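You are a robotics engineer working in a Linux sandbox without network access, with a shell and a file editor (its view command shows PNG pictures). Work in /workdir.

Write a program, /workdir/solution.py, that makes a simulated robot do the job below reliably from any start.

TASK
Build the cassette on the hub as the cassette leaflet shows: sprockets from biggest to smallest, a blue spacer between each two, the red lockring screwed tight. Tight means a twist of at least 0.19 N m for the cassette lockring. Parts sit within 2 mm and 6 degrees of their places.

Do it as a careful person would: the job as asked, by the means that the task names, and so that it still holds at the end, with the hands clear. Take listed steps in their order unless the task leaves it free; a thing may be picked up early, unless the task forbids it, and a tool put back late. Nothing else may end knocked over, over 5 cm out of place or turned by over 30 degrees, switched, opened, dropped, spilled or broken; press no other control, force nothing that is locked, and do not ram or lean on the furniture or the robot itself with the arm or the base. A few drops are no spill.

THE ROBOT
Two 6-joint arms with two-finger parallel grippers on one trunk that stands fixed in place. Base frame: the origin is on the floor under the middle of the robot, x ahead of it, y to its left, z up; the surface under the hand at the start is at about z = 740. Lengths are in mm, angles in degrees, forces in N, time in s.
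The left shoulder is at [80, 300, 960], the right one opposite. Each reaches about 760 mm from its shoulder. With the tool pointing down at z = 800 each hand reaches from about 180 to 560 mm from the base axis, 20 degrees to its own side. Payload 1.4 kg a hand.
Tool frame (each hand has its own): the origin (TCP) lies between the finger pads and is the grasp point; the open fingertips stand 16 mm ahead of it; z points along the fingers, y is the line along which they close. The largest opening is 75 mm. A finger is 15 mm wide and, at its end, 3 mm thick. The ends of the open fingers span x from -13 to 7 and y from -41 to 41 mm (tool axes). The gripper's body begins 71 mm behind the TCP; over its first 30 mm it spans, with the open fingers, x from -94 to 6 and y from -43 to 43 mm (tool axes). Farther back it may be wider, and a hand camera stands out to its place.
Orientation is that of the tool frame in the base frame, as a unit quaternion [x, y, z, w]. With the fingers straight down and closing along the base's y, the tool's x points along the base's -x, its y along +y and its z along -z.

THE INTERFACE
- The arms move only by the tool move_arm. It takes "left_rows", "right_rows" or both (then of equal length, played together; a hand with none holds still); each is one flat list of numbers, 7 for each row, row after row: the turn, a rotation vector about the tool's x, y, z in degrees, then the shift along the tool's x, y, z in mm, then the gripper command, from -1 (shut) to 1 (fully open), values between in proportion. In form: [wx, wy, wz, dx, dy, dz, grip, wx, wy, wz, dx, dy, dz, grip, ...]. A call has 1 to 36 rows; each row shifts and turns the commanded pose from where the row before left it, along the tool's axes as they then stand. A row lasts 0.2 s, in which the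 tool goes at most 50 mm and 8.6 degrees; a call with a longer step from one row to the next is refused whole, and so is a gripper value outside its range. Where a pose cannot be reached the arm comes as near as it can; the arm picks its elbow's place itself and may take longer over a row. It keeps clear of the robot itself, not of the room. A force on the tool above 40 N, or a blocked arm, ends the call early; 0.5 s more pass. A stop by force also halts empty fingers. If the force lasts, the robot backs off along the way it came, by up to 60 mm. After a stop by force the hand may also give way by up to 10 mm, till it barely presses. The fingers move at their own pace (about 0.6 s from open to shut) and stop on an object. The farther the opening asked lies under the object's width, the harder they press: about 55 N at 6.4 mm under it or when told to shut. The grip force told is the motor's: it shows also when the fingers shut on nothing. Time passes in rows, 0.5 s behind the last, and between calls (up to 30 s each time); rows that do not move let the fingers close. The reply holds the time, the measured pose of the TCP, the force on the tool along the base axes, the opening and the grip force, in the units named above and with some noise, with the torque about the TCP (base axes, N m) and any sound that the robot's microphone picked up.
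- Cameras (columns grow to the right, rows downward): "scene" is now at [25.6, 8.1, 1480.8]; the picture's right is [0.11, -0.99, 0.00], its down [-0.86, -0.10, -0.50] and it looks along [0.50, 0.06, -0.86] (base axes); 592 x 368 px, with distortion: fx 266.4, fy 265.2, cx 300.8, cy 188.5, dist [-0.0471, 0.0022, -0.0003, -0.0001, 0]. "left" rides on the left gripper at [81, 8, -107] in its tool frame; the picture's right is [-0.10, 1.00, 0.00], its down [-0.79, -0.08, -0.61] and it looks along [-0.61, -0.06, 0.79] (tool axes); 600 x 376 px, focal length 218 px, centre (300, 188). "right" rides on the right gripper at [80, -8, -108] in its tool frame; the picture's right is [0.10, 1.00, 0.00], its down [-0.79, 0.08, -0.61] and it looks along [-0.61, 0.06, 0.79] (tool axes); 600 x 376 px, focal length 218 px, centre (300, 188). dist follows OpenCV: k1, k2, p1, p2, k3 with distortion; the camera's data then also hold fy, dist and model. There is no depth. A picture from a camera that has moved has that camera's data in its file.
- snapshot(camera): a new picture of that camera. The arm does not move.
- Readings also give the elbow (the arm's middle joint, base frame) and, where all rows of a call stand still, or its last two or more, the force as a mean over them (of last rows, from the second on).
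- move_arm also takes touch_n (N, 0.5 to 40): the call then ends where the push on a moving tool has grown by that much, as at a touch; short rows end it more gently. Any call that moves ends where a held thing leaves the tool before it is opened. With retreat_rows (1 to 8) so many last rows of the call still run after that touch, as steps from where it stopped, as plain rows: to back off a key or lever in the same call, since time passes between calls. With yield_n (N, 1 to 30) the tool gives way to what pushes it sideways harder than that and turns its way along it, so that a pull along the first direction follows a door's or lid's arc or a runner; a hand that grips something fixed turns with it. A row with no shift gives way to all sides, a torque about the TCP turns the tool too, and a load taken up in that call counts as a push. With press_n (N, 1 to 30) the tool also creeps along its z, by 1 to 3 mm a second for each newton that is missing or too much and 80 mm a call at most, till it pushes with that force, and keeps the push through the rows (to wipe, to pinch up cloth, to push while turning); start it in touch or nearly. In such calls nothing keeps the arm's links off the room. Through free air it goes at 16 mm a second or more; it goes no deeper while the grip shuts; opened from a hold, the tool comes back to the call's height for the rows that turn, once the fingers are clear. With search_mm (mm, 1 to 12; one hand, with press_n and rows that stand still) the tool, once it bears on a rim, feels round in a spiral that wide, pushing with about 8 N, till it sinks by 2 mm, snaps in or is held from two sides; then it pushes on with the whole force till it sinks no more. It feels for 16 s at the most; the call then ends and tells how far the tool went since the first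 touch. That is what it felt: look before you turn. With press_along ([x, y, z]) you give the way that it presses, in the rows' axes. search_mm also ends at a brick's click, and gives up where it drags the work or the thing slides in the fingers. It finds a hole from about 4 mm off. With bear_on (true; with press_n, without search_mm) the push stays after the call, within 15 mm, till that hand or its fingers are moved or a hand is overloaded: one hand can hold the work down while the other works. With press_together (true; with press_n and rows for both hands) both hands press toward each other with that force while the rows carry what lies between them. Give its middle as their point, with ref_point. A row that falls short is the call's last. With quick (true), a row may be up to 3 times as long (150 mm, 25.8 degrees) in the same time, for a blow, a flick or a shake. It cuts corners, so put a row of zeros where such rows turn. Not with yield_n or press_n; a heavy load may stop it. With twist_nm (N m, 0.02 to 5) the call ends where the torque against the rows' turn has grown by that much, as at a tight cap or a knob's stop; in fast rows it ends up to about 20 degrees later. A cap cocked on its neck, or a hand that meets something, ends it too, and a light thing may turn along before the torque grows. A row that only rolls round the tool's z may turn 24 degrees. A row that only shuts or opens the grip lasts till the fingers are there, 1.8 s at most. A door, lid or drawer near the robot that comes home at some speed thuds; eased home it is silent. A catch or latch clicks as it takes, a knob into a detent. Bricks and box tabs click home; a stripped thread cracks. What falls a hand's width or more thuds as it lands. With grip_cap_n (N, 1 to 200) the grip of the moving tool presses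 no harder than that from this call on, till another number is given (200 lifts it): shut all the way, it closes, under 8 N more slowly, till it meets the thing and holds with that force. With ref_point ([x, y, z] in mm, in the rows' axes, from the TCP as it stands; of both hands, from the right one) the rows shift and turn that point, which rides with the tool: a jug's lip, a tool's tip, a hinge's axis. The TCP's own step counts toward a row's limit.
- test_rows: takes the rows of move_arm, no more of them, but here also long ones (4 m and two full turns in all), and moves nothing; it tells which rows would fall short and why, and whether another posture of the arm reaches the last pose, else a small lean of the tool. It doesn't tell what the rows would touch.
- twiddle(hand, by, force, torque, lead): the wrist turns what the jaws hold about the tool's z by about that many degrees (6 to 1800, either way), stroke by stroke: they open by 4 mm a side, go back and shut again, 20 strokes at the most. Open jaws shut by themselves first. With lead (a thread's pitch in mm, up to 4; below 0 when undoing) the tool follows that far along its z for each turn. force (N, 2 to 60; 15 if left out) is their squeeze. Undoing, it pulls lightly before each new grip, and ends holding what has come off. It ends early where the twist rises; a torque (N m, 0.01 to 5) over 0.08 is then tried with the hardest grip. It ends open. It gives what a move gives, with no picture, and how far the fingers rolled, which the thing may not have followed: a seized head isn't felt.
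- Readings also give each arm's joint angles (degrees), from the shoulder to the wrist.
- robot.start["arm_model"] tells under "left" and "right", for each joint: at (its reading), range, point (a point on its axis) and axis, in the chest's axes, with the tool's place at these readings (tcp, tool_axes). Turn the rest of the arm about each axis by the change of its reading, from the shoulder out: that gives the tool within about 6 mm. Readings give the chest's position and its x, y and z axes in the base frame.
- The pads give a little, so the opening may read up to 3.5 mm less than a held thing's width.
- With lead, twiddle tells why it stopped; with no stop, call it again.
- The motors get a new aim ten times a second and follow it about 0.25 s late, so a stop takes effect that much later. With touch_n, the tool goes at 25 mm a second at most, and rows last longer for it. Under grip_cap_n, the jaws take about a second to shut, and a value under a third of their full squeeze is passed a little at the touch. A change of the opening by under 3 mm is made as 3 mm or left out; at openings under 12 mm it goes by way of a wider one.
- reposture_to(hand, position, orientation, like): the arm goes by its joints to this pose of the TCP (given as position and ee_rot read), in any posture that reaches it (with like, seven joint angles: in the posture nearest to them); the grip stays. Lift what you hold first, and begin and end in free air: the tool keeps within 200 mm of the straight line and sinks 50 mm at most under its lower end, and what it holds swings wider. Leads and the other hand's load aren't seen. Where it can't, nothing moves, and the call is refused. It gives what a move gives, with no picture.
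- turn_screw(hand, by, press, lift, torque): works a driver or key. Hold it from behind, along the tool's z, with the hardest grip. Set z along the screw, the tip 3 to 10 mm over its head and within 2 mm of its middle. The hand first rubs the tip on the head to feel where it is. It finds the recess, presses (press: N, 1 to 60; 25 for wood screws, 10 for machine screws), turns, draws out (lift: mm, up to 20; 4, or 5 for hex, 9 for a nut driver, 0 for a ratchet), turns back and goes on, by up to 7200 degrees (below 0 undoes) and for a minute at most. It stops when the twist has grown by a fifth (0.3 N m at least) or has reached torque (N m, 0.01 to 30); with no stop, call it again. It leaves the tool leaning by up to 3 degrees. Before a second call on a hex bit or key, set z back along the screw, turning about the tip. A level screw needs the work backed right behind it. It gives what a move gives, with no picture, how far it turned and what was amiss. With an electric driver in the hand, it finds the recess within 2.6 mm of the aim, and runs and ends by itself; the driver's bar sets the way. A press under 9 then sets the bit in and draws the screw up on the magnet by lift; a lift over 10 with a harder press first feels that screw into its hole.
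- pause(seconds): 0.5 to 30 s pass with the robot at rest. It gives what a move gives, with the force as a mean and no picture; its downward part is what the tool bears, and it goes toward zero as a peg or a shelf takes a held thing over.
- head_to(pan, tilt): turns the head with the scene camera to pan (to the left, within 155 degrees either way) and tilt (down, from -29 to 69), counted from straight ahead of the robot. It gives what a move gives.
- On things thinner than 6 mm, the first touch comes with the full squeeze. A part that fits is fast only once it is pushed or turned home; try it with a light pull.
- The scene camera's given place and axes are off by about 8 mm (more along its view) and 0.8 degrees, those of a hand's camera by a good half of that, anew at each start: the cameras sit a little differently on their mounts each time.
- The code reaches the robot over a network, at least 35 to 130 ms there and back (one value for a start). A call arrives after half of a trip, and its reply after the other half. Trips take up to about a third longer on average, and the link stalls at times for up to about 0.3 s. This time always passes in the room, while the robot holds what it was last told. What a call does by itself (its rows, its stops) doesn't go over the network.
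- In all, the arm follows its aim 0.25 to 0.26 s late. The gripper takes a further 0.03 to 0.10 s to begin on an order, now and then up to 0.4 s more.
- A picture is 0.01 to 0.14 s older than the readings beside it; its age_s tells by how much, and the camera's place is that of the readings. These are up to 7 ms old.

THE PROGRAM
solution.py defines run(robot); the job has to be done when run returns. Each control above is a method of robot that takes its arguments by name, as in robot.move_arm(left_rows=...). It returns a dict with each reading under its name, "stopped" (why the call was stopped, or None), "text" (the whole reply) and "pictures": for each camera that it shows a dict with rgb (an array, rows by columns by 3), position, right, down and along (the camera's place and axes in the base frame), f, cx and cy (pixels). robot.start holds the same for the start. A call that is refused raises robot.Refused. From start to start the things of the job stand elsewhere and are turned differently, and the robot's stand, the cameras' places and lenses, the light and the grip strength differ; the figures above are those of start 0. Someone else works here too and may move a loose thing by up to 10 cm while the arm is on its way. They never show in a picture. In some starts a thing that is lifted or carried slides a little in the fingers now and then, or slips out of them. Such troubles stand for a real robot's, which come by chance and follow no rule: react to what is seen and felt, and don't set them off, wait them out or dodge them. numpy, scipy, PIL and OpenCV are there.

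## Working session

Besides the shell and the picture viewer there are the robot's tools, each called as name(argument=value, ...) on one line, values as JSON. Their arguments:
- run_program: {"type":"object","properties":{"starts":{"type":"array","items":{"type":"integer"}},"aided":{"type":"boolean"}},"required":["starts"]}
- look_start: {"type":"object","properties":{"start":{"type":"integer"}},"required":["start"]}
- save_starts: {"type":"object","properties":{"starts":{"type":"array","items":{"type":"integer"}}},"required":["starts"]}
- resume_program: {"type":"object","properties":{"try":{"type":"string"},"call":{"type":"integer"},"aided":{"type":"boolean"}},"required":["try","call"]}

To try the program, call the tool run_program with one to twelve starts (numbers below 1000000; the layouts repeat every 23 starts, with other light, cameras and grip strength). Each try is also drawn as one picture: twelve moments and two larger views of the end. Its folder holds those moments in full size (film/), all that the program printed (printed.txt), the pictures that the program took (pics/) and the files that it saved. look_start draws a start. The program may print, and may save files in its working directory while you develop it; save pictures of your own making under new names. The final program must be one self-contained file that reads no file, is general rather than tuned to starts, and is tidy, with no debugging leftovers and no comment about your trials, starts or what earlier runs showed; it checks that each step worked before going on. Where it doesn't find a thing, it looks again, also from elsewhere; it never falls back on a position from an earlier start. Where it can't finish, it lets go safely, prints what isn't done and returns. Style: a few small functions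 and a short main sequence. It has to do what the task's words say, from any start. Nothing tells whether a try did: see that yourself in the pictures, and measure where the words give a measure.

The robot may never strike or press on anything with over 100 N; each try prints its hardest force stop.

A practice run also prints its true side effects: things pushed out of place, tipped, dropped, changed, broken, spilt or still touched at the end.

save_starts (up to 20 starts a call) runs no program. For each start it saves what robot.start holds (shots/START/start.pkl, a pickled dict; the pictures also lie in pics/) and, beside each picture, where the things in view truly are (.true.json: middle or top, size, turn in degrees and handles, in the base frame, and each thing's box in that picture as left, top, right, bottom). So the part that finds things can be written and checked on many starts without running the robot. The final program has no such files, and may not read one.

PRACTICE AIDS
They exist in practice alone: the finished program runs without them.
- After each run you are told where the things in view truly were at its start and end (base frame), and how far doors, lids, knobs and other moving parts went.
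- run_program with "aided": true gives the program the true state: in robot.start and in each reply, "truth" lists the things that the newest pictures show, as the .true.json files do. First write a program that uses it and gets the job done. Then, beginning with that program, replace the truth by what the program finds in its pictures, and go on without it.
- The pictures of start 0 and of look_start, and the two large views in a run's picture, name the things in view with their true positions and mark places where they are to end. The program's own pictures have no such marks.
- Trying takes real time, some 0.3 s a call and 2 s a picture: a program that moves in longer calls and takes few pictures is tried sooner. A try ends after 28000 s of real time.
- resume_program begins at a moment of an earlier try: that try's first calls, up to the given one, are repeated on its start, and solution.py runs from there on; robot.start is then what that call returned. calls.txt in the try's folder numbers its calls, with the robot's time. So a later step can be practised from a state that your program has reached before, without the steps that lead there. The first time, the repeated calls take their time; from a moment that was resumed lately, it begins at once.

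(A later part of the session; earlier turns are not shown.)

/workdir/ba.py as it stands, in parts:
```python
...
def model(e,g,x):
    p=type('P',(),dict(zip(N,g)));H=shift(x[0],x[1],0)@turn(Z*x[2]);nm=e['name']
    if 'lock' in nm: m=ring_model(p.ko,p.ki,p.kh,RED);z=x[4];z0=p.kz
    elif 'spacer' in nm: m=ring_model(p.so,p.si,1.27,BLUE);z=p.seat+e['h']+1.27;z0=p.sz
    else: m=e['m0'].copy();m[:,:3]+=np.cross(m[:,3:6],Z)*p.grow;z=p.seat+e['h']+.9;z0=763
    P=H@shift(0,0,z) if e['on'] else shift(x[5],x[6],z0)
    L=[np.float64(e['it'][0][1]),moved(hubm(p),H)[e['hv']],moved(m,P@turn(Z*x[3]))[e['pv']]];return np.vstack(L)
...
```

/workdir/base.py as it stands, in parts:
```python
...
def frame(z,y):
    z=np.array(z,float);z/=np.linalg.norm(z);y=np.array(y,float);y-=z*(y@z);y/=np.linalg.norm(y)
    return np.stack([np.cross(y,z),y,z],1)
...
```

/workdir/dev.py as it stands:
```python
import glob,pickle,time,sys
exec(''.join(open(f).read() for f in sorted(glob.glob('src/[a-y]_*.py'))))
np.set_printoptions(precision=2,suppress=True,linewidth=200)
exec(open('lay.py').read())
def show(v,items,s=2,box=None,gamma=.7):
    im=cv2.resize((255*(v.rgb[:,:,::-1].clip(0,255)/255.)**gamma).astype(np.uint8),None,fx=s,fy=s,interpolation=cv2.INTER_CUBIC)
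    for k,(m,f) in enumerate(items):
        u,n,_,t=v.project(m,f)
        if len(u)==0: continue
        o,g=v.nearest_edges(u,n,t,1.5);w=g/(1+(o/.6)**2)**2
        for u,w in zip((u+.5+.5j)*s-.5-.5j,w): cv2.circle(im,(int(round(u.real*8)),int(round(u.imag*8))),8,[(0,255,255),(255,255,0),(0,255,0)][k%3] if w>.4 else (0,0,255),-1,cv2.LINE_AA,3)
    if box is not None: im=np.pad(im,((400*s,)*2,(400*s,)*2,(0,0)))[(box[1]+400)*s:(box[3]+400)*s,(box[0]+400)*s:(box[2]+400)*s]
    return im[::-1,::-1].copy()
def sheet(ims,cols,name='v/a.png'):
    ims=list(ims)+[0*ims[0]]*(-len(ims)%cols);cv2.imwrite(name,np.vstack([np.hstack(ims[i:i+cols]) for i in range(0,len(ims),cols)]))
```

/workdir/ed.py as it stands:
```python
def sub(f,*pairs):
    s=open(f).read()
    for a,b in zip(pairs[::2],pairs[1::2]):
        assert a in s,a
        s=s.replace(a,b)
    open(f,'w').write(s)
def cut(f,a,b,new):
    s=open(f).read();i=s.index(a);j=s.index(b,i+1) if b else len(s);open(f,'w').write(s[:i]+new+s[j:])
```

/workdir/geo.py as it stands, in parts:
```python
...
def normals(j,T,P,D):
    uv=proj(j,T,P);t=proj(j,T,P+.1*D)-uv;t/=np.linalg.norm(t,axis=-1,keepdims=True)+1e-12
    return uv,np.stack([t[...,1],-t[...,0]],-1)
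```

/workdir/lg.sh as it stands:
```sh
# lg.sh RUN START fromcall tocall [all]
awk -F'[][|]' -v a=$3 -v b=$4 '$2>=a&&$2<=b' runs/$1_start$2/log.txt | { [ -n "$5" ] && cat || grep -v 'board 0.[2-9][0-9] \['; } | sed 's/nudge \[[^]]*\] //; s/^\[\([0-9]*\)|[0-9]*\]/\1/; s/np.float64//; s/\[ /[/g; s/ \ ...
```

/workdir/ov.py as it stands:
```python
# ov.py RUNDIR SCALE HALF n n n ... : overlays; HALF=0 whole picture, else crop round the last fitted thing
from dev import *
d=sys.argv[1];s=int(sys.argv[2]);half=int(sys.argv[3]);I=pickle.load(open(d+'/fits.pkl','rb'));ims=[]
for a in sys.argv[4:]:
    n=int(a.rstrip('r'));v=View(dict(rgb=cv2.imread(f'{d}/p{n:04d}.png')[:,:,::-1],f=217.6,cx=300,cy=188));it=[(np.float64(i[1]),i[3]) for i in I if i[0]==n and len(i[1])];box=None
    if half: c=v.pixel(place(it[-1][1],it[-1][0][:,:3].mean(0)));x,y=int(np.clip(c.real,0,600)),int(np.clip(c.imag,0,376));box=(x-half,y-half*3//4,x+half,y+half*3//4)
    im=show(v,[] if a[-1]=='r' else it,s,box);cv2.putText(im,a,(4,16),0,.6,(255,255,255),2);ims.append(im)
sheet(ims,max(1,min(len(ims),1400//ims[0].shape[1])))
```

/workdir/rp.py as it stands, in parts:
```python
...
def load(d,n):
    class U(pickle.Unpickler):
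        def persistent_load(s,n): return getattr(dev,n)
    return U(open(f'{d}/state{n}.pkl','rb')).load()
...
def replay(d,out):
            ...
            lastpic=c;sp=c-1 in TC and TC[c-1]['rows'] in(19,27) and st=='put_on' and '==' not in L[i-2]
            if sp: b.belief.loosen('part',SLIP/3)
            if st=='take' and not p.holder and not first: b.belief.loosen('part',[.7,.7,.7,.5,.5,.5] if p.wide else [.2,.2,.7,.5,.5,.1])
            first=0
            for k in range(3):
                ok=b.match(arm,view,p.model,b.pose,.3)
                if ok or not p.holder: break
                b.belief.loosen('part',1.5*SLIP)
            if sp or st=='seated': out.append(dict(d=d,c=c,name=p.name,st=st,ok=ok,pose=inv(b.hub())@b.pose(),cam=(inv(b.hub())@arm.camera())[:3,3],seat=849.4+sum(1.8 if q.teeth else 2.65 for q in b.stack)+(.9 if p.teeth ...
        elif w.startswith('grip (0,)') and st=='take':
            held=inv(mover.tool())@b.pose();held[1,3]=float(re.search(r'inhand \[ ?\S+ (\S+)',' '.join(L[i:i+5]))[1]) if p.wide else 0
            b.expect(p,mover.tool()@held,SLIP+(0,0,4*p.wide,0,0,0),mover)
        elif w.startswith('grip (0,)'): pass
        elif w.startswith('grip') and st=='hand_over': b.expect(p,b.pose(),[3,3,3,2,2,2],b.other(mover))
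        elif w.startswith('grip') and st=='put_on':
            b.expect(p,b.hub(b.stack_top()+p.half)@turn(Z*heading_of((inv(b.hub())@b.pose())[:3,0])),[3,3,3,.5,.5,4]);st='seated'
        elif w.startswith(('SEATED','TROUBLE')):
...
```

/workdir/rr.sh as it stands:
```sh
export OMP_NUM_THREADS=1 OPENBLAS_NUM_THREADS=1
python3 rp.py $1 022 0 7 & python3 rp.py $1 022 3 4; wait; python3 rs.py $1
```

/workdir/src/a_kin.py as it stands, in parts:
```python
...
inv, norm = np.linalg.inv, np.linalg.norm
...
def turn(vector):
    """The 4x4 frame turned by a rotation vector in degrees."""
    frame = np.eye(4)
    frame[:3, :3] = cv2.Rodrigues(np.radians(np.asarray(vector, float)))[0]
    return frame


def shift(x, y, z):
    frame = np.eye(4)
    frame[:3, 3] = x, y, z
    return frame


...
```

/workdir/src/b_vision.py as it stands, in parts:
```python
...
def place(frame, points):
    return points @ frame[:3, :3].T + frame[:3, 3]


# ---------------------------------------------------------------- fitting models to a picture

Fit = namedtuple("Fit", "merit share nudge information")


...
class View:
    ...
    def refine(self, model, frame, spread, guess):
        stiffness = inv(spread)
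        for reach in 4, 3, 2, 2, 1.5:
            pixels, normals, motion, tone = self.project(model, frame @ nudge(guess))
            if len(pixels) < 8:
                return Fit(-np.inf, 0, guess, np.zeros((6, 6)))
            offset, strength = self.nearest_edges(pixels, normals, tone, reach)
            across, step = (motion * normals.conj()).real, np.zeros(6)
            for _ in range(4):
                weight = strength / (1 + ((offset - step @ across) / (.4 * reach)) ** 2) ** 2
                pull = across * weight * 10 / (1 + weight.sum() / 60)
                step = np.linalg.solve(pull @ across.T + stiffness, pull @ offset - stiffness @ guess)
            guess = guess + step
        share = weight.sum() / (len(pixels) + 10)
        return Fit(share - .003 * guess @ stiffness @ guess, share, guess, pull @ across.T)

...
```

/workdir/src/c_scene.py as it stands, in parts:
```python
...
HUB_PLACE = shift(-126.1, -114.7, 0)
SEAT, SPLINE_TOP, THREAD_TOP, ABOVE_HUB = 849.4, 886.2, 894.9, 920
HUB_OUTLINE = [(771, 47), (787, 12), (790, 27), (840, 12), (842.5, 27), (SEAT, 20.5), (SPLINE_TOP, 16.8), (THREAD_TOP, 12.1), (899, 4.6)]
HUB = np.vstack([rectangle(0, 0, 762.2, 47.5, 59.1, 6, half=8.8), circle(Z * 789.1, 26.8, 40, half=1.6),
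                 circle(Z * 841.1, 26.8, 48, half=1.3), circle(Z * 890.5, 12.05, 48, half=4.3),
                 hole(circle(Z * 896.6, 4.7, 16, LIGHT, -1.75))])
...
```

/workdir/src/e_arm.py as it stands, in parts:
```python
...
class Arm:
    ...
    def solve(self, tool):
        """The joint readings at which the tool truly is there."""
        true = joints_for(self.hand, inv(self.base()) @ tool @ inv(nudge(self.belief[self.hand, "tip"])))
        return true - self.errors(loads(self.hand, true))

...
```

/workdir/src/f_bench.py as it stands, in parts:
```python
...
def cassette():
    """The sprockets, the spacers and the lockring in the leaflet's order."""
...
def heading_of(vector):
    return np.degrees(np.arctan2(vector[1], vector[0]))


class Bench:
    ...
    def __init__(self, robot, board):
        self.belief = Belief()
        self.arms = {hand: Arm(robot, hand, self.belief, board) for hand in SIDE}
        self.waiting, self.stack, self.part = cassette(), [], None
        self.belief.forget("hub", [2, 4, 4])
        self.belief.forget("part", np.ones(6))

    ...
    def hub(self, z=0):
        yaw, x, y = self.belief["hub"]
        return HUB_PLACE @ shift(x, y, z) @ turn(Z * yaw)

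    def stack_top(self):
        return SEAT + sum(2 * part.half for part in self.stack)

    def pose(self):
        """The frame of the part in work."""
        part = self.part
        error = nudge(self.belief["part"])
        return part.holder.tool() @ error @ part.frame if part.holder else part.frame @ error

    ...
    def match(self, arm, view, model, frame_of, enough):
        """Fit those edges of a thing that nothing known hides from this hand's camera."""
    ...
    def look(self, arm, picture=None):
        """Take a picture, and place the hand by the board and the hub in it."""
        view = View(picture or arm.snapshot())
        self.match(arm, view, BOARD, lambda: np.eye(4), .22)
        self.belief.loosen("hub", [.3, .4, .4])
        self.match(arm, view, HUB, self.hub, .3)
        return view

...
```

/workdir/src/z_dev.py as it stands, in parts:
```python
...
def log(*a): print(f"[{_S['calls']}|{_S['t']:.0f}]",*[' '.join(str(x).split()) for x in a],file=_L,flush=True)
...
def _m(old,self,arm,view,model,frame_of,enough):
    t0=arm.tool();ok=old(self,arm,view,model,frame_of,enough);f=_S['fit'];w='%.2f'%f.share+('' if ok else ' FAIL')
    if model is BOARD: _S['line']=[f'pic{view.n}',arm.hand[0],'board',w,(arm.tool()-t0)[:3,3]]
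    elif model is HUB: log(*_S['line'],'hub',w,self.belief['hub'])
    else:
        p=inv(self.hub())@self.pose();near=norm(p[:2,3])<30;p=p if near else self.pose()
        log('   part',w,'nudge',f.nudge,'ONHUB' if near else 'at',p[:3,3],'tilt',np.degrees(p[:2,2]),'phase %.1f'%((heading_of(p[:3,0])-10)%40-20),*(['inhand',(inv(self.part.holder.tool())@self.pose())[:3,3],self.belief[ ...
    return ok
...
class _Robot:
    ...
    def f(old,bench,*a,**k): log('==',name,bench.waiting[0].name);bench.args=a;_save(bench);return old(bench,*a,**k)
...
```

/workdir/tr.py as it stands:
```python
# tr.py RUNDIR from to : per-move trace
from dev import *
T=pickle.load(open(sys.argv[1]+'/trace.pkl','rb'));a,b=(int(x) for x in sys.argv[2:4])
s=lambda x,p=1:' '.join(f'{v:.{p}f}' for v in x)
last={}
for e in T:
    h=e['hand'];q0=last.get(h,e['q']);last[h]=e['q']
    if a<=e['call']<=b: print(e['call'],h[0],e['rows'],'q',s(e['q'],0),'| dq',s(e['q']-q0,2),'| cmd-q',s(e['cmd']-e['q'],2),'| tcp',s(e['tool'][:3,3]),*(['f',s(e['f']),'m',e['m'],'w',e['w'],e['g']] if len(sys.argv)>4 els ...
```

```bash
cd /workdir && cat > x.py <<'E'
from ed import *
sub('src/b_vision.py','''            across, step = (motion * normals.conj()).real, np.zeros(6)
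            for _ in range(4):
                weight = strength / (1 + ((offset - step @ across) / (.4 * reach)) ** 2) ** 2
                pull = across * weight * 10 / (1 + weight.sum() / 60)
                step = np.linalg.solve(pull @ across.T + stiffness, pull @ offset - stiffness @ guess)
''','''            across, step, swell = (motion * normals.conj()).real, np.zeros(6), 0
            for _ in range(4):
                weight = strength / (1 + ((offset - swell - step @ across) / (.4 * reach)) ** 2) ** 2
                mean = weight / (weight.sum() + SW)
                pull = (across - (across @ mean)[:, None]) * weight * 10 / (1 + weight.sum() / 60)
                step = np.linalg.solve(pull @ across.T + stiffness, pull @ offset - stiffness @ guess)
                swell = np.clip((offset - step @ across) @ mean, -.4, .4)
''','Fit = namedtuple','SW = 1\nFit = namedtuple')
sub('src/f_bench.py','''        self.match(arm, view, HUB, self.hub, .3)''','''        self.match(arm, view, self.hub_model, self.hub, .25)''',
'cassette(), [], None\n','cassette(), [], None\n        self.hub_model = HUB\n',
'''    def pose(self):''','''    def stack_up(self):
        """Count the part in work as seated; from now on its edges show where the hub is."""
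        seat = shift(0, 0, self.stack_top() + self.part.half) @ turn(Z * heading_of((inv(self.hub()) @ self.pose())[:, 0]))
        self.hub_model = np.vstack([self.hub_model, moved(seat, self.part.model)])
        self.stack.append(self.waiting.pop(0))
        self.part = None

    def pose(self):''')
sub('src/b_vision.py','''

# ---------------------------------------------------------------- fitting''','''

def moved(frame, model):
    return np.c_[place(frame, model[:, :3]), model[:, 3:6] @ frame[:3, :3].T, model[:, 6:]]


# ---------------------------------------------------------------- fitting''')
sub('src/z_dev.py','model is HUB','model is self.hub_model')
E
python3 x.py; time X='moved=lambda f,m:m[:0]' sh rr.sh b; time sh rr.sh c
```

```text
b_0    ray  -0.3  1.0 -0.3  0.8  0.1 -0.3 -0.1 -0.5  0.4  0.4 -0.4 -1.2  0.7 -0.8  0.2           
       seat -0.9 -0.6 -0.8 -1.5 -1.0 -1.0 -1.1 -1.0 -0.7 -1.0 -0.5 -1.5 -0.8                     
b_3    ray   0.5  0.3  0.1  0.2 -0.2 -1.0 -0.2  0.5 -0.0 -1.9 -0.7 -1.5  0.8 -1.3  0.3           
       seat -0.6 -2.2 -0.6 -1.4 -1.3 -1.0 -1.3 -1.5 -0.5 -1.4 -0.5 -1.6 -0.6 -1.5 -0.6           
b_4    ray  -0.2 -0.1 -0.2 -0.1 -0.0 -0.2 -0.7 -0.3 -0.1  0.2 -1.1  1.7 -1.2  3.7           
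       seat -0.9 -1.6 -0.9 -1.1 -1.1 -1.6 -1.2 -1.1 -1.2 -0.8 -1.2 -1.5 -1.8 -1.4 -1.7      
b_7    ray   1.0 -1.1  1.2 -0.7 -0.2  0.1 -0.1  0.3  1.6 -0.9  0.3 -0.5  1.8 -0.7  1.3           
       seat -1.0 -1.2 -0.9 -1.3 -1.0 -0.7 -0.9 -0.8 -0.8 -1.1 -0.2 -1.3 -1.0 -1.6 -1.0 -2.0 -7.7 
b ray mean 0.00 rms 0.92  across rms 0.20  seat mean -1.10 rms 1.17
c_0    ray  -0.3 -0.7 -0.4 -0.4 -0.3 -0.0 -0.3 -0.3 -0.4 -0.4 -0.8 -1.5 -0.3 -1.1 -0.6           
       seat -0.9  0.7 -0.6 -0.3 -0.1 -0.1 -0.4 -0.2 -0.1 -0.2  0.2 -0.6 -0.3                     
c_3    ray   0.5 -1.2 -0.5 -1.2 -0.5 -0.6 -0.4 -0.8 -0.5 -1.4 -1.0 -1.3  0.2 -1.5 -0.6           
       seat -0.6 -0.4 -0.3  0.1 -0.7  0.0 -0.7 -0.4 -0.1 -0.5  0.4 -0.7  0.1 -0.5  0.2           
c_4    ray  -0.2 -0.5 -0.5 -0.3 -0.3 -0.3 -0.8 -0.6 -0.4 -0.5 -1.8  0.1 -1.6  2.8           
       seat -0.9 -0.5 -0.6 -0.0 -0.2 -0.7 -0.3 -0.6 -0.1  0.2 -0.2 -0.7 -0.7 -0.1 -0.5      
c_7    ray   1.0 -1.3 -0.5 -0.9 -0.9 -0.3 -0.5 -0.1 -0.6 -0.9  0.0 -0.7  0.1 -0.9  0.4           
       seat -1.0 -0.0 -0.7 -0.3 -0.4 -0.0 -0.5 -0.1  0.0 -0.2  0.5 -0.7  0.5 -0.5  0.5 -1.0 -6.1 
c ray mean -0.50 rms 0.84  across rms 0.19  seat mean -0.28 rms 0.48
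real	2m14.554s
user	4m16.425s
sys	0m1.677s

real	3m9.873s
user	6m2.194s
sys	0m3.646s
```

```bash
cd /workdir && sed -i 's/ABOVE_HUB = 849.4/ABOVE_HUB = 848.5/' src/c_scene.py && sed -i 's/seat=849.4/seat=SEAT/' rp.py && sed -i 's/self.belief.loosen("hub", \[.3, .4, .4\])/self.belief.loosen("hub", [.15, .25, .25])/' src/f_bench.py && sh rr.sh d; python3 -c "
import pickle
for e in pickle.load(open('v/rp_d_4.pkl','rb'))[-22:]: print(e['c'],e['name'][:8],e['st'],e['ok'],e['pose'][:3,3].round(1),e['hub'].round(1))"
```

```text
d_0    ray  -0.3 -0.6 -0.2 -0.4 -0.2  0.0 -0.2 -0.1 -0.2 -0.2 -0.5 -1.3  0.1 -0.8 -0.3           
       seat -0.0  0.8  0.0 -0.3  0.0  0.1 -0.1  0.0  0.5 -0.1  0.5 -0.4  0.2                     
d_3    ray   0.6 -1.3 -0.1 -1.3 -0.3 -0.8 -0.2 -1.0 -0.1 -1.8 -0.7 -1.5  0.6 -1.3 -0.2           
       seat  0.3 -0.3  0.3  0.2 -0.3  0.2 -0.3 -0.2  0.4 -0.3  0.6 -0.5  0.6 -0.5  0.6           
d_4    ray  -0.2 -0.3 -0.3 -0.3 -0.2 -0.3 -0.6 -0.2 -0.3 -0.2 -1.6  0.4 -1.5  3.4           
       seat  0.0 -0.4 -0.0 -0.0 -0.0 -0.5 -0.2 -0.1 -0.1  0.3 -0.1 -0.3 -0.6  0.1 -0.4      
d_7    ray   2.6 -1.2 -0.2 -0.7 -0.5  0.1 -0.1  0.3 -0.1 -0.5  0.5 -0.3  0.5 -0.6  0.5           
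       seat  0.8  0.1 -0.2 -0.1  0.1  0.4  0.2  0.3  0.2  0.1  0.7 -0.4  0.7 -0.4  0.5 -0.8 -8.0 
d ray mean -0.27 rms 0.87  across rms 0.19  seat mean 0.03 rms 0.38
450 15-tooth put_on True [  1.   -0.9 887.7] [-0.   0.1  1.6]
455 15-tooth put_on True [-2.000e-01  4.000e-01  8.777e+02] [-0.1  0.2  1.6]
459 15-tooth seated True [1.00e-01 1.00e-01 8.74e+02] [-0.   0.2  1.6]
486 spacer 7 put_on True [  1.2   0.9 880.8] [ 0.1  0.1 -0. ]
490 spacer 7 seated True [ 5.000e-01 -2.000e-01  8.759e+02] [ 0.1  0.2 -0.1]
512 14-tooth put_on True [  2.2  -4.1 891.9] [-0.1 -0.1  1.5]
523 14-tooth put_on True [ -2.3   2.5 883. ] [-0.2  0.2  1. ]
527 14-tooth seated True [-3.000e-01  3.000e-01  8.789e+02] [-0.2  0.1  1. ]
554 spacer 8 put_on True [  3.5   1.7 886.4] [-0.1  0.4 -0.3]
565 spacer 8 put_on True [  3.3   2.  886.2] [-0.1  0.5 -0.2]
576 spacer 8 put_on True [  4.2   1.8 886. ] [-0.1  0.4 -0.4]
587 spacer 8 put_on True [3.200e+00 4.000e-01 8.862e+02] [-0.1  0.5 -0.2]
598 spacer 8 put_on True [  4.1   2.4 885.6] [-0.1  0.3 -0.4]
609 spacer 8 put_on True [  2.1   0.9 884.4] [-0.1  0.4 -0.4]
613 spacer 8 seated True [ 3.000e-01 -2.000e-01  8.805e+02] [-0.1  0.4 -0.3]
636 13-tooth put_on True [  1.8  -1.6 887.9] [0.  0.2 1.4]
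641 13-tooth put_on True [  1.8  -1.6 887.7] [0.  0.2 1.4]
646 13-tooth put_on True [  1.7  -1.7 888. ] [0.  0.2 1.4]
651 13-tooth put_on True [  1.6  -1.1 888.4] [0.  0.5 1.2]
657 13-tooth put_on True [  1.3  -1.  888.3] [-0.1  0.3  0.8]
665 13-tooth put_on True [  1.3  -0.9 888.5] [-0.1  0.4  0.4]
675 13-tooth put_on True [  1.1  -0.9 888.2] [-0.1  0.4  0.2]
```

```bash
cd /workdir && python3 ov.py runs/022_start4 3 75 512r 523r 565r 512 523 565 609r 613r 641r
```

```text
(no output)
```

View /workdir/v/a.png

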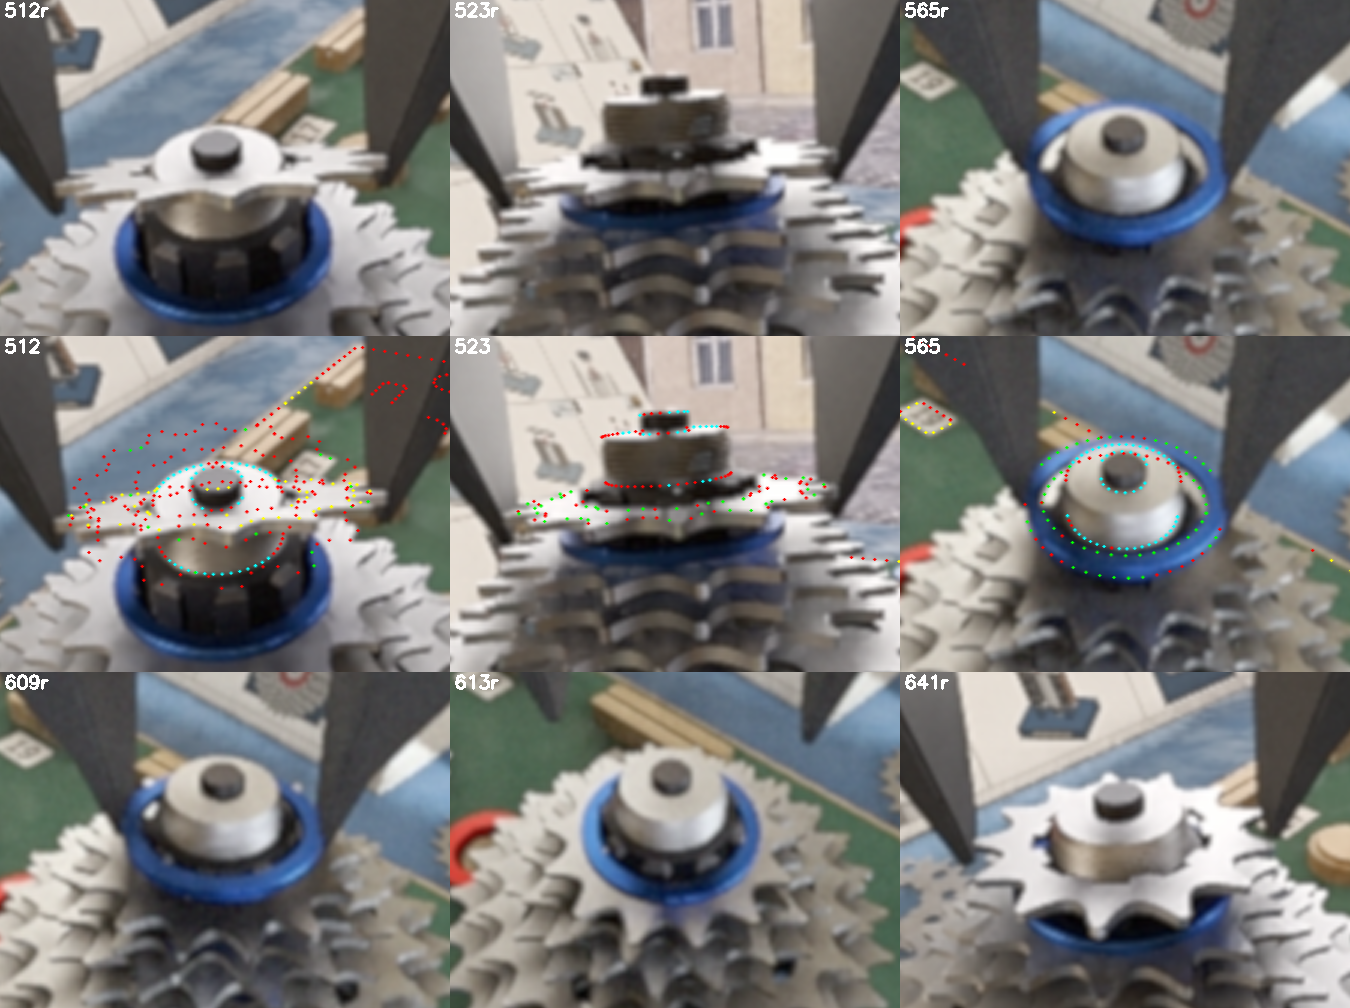

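```bash
cd /workdir; sed -i 's/self.belief.loosen("hub", \[.15, .25, .25\])/self.belief.loosen("hub", [.2, .4, .4])/' src/f_bench.py; sh lg.sh 022 8 143 162 | grep -v -E 'travel|settle' | cut -c1-130;  sh lg.sh 022 7 644 651| grep -v -E 'travel|settle'| cut -c1-130; python3 ov.py runs/022_start8 3 75 148 150 162 148r 150r 162r; cp v/a.png v/b.png;  python3 ov.py runs/022_start7 3 75 651 651r 634r; python3 -c "
import cv2,numpy as np
cv2.imwrite('v/a.png',np.vstack([cv2.imread('v/b.png'),cv2.imread('v/a.png')]))"
```

```text
144 part 0.53 at [-150.7 -318.9 791.8] tilt [0.4 -0.1] phase 10.0 inhand [1.1 -0.2 12.1] [-0. 0.4 0.2]
145 == put_on spacer 2
146 part 0.69 ONHUB [3.6 3.9 922.6] tilt [-0.7 -0.3] phase -19.5 inhand [1. -0.3 12.4] [0.1 0.4 0.2]
151 part 0.52 ONHUB [-0.3 0.2 897.3] tilt [0.2 0.7] phase -19.9 inhand [1. -0.3 12.3] [0.2 0.4 0.1]
154 part 0.37 ONHUB [1. 2.4 887.6] tilt [0.7 1.6] phase -19.6 inhand [1.3 -0.3 11.4] [1.1 2.3 -0.5]
159 part 0.45 ONHUB [-0.3 2.5 892.4] tilt [-0.5 -0.4] phase -19.7 inhand [1.2 -0.3 11.6] [1. 1.9 -0.5]
162 part 0.26 FAIL ONHUB [0.1 0.4 879.3] tilt [0.3 0.2] phase -20.0 inhand [1.2 -0.3 11.6] [1. 1.9 -0.5]
162 part 0.29 FAIL ONHUB [0.1 0.4 879.3] tilt [0.3 0.2] phase -20.0 inhand [1.2 -0.3 11.6] [1. 1.9 -0.5]
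162 part 0.30 FAIL ONHUB [0.1 0.4 879.3] tilt [0.3 0.2] phase -20.0 inhand [1.2 -0.3 11.6] [1. 1.9 -0.5]
162 TROUBLE spacer 2 [('step', 948), ('put_on', 891), ('thread_on', 870), ('see_held', 793)] Trouble('it is not in the fingers')
644 part 0.40 at [-113.4 3.4 760.7] tilt [-0.3 0.1] phase 10.0
648 part 0.31 at [-113.4 3.3 760.7] tilt [-0.4 0.1] phase 10.0
649 grip (0,) -> 41.2 52.8 q [-31. 40. 90. 9. -5. 6.]
651 part 0.34 FAIL at [-115.4 5.1 789.1] tilt [0.2 -0.2] phase 9.9 inhand [0.9 0. 11.5] [-0. -0. -0.]
651 part 0.34 FAIL at [-115.4 5.1 789.1] tilt [0.2 -0.2] phase 9.9 inhand [0.9 0. 11.5] [-0. -0. -0.]
651 part 0.35 FAIL at [-115.4 5.1 789.1] tilt [0.2 -0.2] phase 9.9 inhand [0.9 0. 11.5] [-0. -0. -0.]
651 TROUBLE lockring [('step', 946), ('take', 784), ('see_held', 793)] Trouble('it is not in the fingers')[ WARN:0@0.209] global loadsave.cpp:275 findDecoder imread_('runs/022_start8/p0148.png'): can't open/read file: check file path/integrity
Traceback (most recent call last):
  File "/workdir/ov.py", line 5, in <module>
    n=int(a.rstrip('r'));v=View(dict(rgb=cv2.imread(f'{d}/p{n:04d}.png')[:,:,::-1],f=217.6,cx=300,cy=188));it=[(np.float64(i[1]),i[3]) for i in I if i[0]==n and len(i[1])];box=None
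                                         ~~~~~~~~~~~~~~~~~~~~~~~~~~~~~~~^^^^^^^^^^
TypeError: 'NoneType' object is not subscriptable
```

```bash
cd /workdir && python3 ov.py runs/022_start8 4 56 151 162 162r; cp v/a.png v/b.png;  python3 ov.py runs/022_start7 4 56 648 651 651r; python3 -c "
import cv2,numpy as np
cv2.imwrite('v/a.png',np.vstack([cv2.imread('v/b.png'),cv2.imread('v/a.png')]))"
```

```text
(no output)
```

View /workdir/v/a.png

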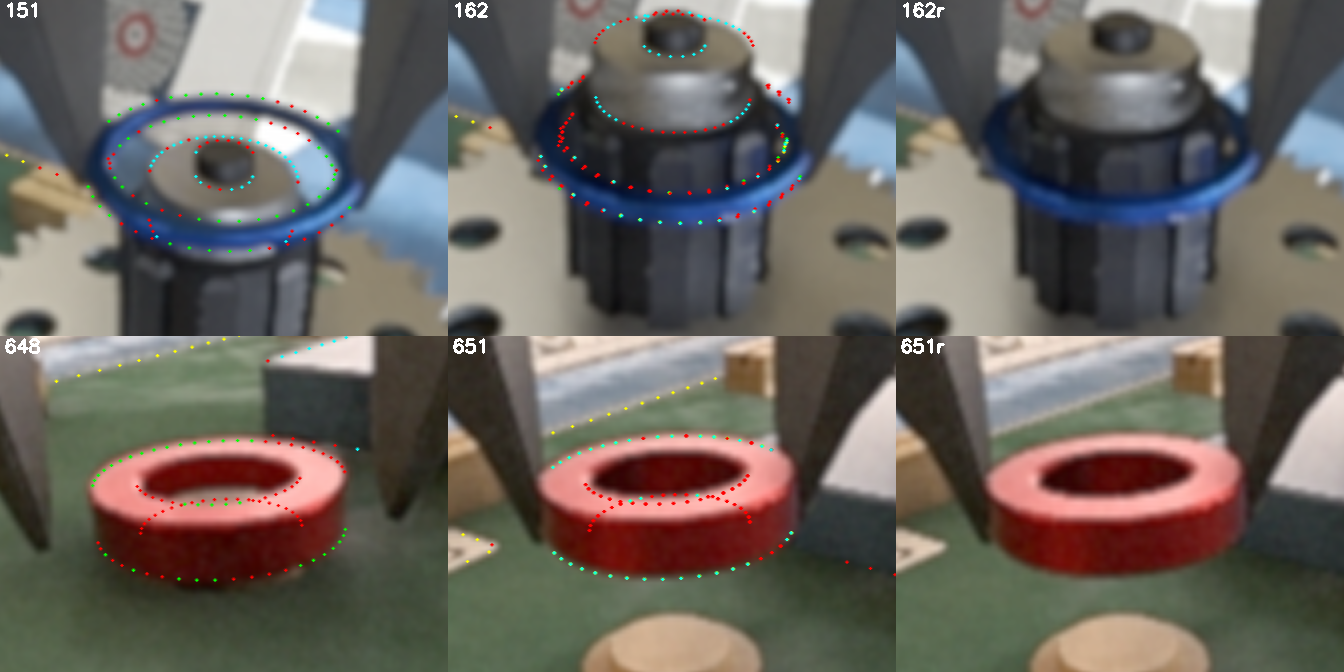

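```bash
cd /workdir && cat > t.py <<'E'
import pickle,glob,re
for d in sorted(glob.glob('runs/022_start*'),key=lambda d:int(d.split('start')[1])):
    t=open(d+'/log.txt').read();T={e['call']:e for e in pickle.load(open(d+'/trace.pkl','rb'))};o=[]
    for blk in t.split('== step ')[1:]:
        if blk[:2] in('28','25','23','21','19','17'):
            m=re.search(r'plan (\w+) \[ ?(\S+) (\S+?) ?\]',blk);g=[int(x) for x in re.findall(r'\[(\d+)\|\d+\] grip \(0,\)',blk)]
            if len(g)==2:
                W=[dict(l.split(': ',1) for l in T[c]['text'].split('\n') if ': ' in l) for c in (g[0],g[0]+1,g[1])];w=[float(x[m[1]+'_gripper_width']) for x in W];f=[float(x[m[1]+'_gripper_force']) for x in W]
                o.append(f"{blk[:2]} t{-float(m[2]):.0f}l{abs(float(m[3])):.0f} {w[1]-w[0]:.1f},{w[2]-w[1]:.1f} f{f[2]-f[0]:.0f}")
    print(d.split('start')[1],'|'.join(o))
E
python3 t.py; python3 ov.py runs/022_start13 4 56 96r 98r 98; cp v/a.png v/b.png;  python3 ov.py runs/022_start8 4 56 259r 262r 262; python3 -c "
import cv2,numpy as np
cv2.imwrite('v/a.png',np.vstack([cv2.imread('v/b.png'),cv2.imread('v/a.png')]))"
```

```text
0 28 t28l10 0.0,0.0 f-1|25 t28l10 0.0,0.0 f0|23 t28l10 0.0,0.0 f0|21 t35l15 0.0,0.0 f-1|19 t35l10 0.0,0.0 f-1|17 t28l10 -0.3,0.0 f-0
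1 28 t28l5 0.0,0.0 f0|25 t28l10 -0.4,-0.3 f-4|23 t28l5 0.0,-0.2 f0
2 28 t28l5 -1.8,-0.3 f-2|25 t28l5 0.0,0.0 f-1|23 t28l10 -0.3,0.0 f-1|21 t35l15 0.0,0.0 f0
3 28 t28l10 0.0,-5.5 f-1|25 t28l10 0.0,-0.3 f-2|23 t28l5 0.0,0.0 f-1|21 t35l10 -0.2,0.0 f-1|19 t28l10 0.0,-0.8 f0|17 t28l10 0.0,-0.2 f0
4 28 t28l5 0.0,0.0 f-1|25 t28l5 0.0,0.0 f-1|23 t35l10 0.0,0.0 f0|19 t28l10 0.0,-0.4 f-0|17 t27l15 0.0,-0.4 f0
5 28 t28l5 0.0,-0.4 f-1|25 t28l5 0.0,-0.4 f-0|23 t28l10 -0.7,-0.4 f-1|19 t28l10 -0.4,0.0 f-2
6 28 t28l5 0.0,-0.4 f-2|25 t28l10 -0.4,-0.3 f-5|23 t35l10 0.0,0.0 f-0
7 28 t28l5 0.0,-0.3 f-3|25 t35l10 0.0,0.0 f-0|23 t28l5 0.0,0.0 f-0|21 t35l10 -0.8,0.0 f0|19 t28l10 0.0,0.0 f-0|17 t28l10 0.0,0.0 f-0
8 28 t28l5 0.0,-0.5 f-3|25 t28l10 -0.6,-0.2 f-4|23 t28l10 0.0,-0.2 f-2
9 28 t28l5 0.0,-0.3 f-0|25 t28l10 0.0,-0.3 f-0|23 t28l5 0.0,0.0 f0|21 t35l10 -0.7,0.0 f-3|19 t28l10 0.0,-0.3 f-0|17 t28l10 -0.3,0.0 f0
10 28 t28l5 -1.7,-0.4 f-2|25 t28l10 -0.2,-0.6 f-0|23 t35l10 0.0,0.0 f-0|19 t28l10 0.0,-0.1 f-0|17 t27l15 -0.1,-0.1 f-1
13 28 t28l10 0.0,0.0 f-1|23 t35l10 0.0,0.0 f-0|21 t35l10 0.0,0.0 f0|19 t27l15 -0.2,0.0 f0|17 t27l15 0.0,0.0 f-1
```

View /workdir/v/a.png

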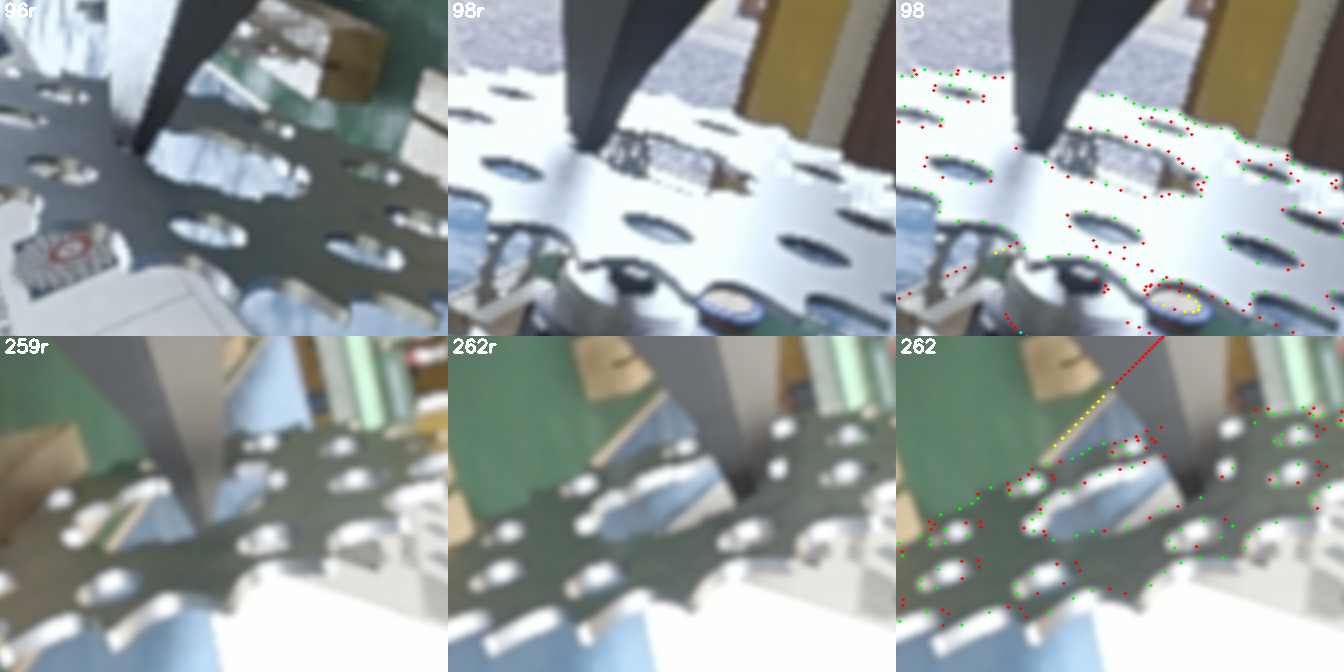

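```bash
cd /workdir && python3 tr.py runs/022_start13 97 135 | grep ' l ' | head -8; grep 'settle l' runs/022_start13/log.txt | sed -n '5,14p' | cut -d' ' -f1,4- | paste -sd' '; for s in 0 3 9 4; do echo $s $(grep -c ' turn ' runs/022_start$s/log.txt) $(grep -E '== screw|DONE' runs/022_start$s/log.txt | cut -d' ' -f1); sed -n '/== screw_on/,$p' runs/022_start$s/log.txt | python3 -c "
import sys,re
o=[]
for l in sys.stdin:
    if ' turn ' in l: o.append('%d'%round(100*eval(re.findall(r'\[[^]]*,[^]]*\]',l)[0])[2]))
    elif 'ONHUB' in l: o.append('|'+re.search(r'ONHUB \[.*? (\S+?) ?\] tilt',l)[1][1:]+('F' if 'FAIL' in l else ''))
print(' '.join(o))"; done
```

```text
97 l 22 q -17 17 90 43 -31 7 | dq -54.29 -19.40 -33.04 86.54 35.38 -95.76 | cmd-q -0.21 0.19 -0.38 -0.76 -0.10 -0.70 | tcp -102.6 -86.7 924.9
100 l 2 q -17 17 90 43 -32 7 | dq 0.34 -0.02 0.05 0.53 -0.31 -0.01 | cmd-q -0.24 -0.00 -0.02 -0.71 0.09 -0.22 | tcp -103.0 -83.4 924.3
101 l 5 q -14 12 90 50 -33 9 | dq 2.95 -4.35 -0.36 7.17 -1.30 2.54 | cmd-q -0.10 -0.78 -0.91 -0.24 -0.21 0.18 | tcp -114.6 -59.5 947.2
102 l 6 q -14 11 83 60 -33 9 | dq -0.04 -1.33 -7.30 9.57 0.20 -0.15 | cmd-q -0.09 -0.69 -0.74 -0.37 -0.10 -0.20 | tcp -118.6 -57.7 984.6
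103 l 8 q -1 2 97 66 -3 -5 | dq 12.35 -8.64 14.27 6.33 29.21 -13.57 | cmd-q -0.14 -0.24 -0.01 -0.30 0.53 -0.97 | tcp -158.1 99.0 941.6
108 l 3 q -2 3 97 66 -3 -5 | dq -0.21 0.80 -0.05 0.05 0.26 -0.38 | cmd-q -0.36 0.49 -0.44 -1.10 0.38 -0.69 | tcp -158.4 98.4 937.9
[66|119] 1 [-0.1 0.2 -0.5] [71|123] 4 [-1.1 0.2 0.6] [85|150] 1 [-0.9 -0.9 0.3] [90|153] 4 [-1.3 0.4 -3. ] [93|155] 2 [0.1 1. 1. ] [168|269] 4 [-0.9 0.8 -0.9] [170|270] 1 [-1.2 0.1 0.5] [182|282] 4 [-0.5 1. -1.1] [187|286] 4 [-0.3 1.4 -1.3] [231|363] 4 [-2.3 2.2 -2.1]
0 49 [949|1356] [1077|1521]
|21.5 |06.9 |95.3 |95.2 13 15 15 14 15 12 11 |94.6 13 13 13 16 18 12 10 |94.1 14 15 13 16 16 9 9 |93.6 10 18 15 15 13 15 15 |93.1 14 15 15 12 18 8 10 |92.7 16 10 12 19 20 10 20 |92.1 15 14 15 16 37 51 50 |92.2
3 50 [750|1134] [874|1303]
|18.1 |06.5 |98.6 |03.3 |97.5 |02.2 |96.7 |94.7 13 12 14 17 11 14 12 |94.4 10 9 15 13 10 9 10 |94.1 10 13 17 15 20 15 14 |93.6 10 17 14 15 18 18 17 |93.1 12 13 7 15 17 20 14 |92.7 5 17 10 16 15 14 15 |92.3 12 13 18 15 36 20 70 83 |92.2
9 51 [634|975] [756|1131]
|19.3 |04.6 |96.5 |95. 9 12 12 11 12 13 11 |94.4 9 12 13 13 8 17 11 |94.2 12 10 13 16 12 14 9 |93.7 15 13 12 10 10 14 7 |93.3 11 9 9 14 10 13 11 |92.7 11 9 9 5 12 10 9 |92.3 13 13 8 21 26 29 6 49 66 |92.2
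4 49 [695|1046] [816|1206]
|20.7 |05.4 |95.3 |94.7 8 12 14 12 11 13 9 |94.8 15 14 13 14 14 13 9 |94.1 14 13 17 12 17 13 13 |93.6 13 12 15 14 18 11 15 |93.2 9 14 15 16 13 0 10 |92.7 13 14 20 17 18 14 14 |92.4 12 10 13 14 38 44 45 |92.3
```

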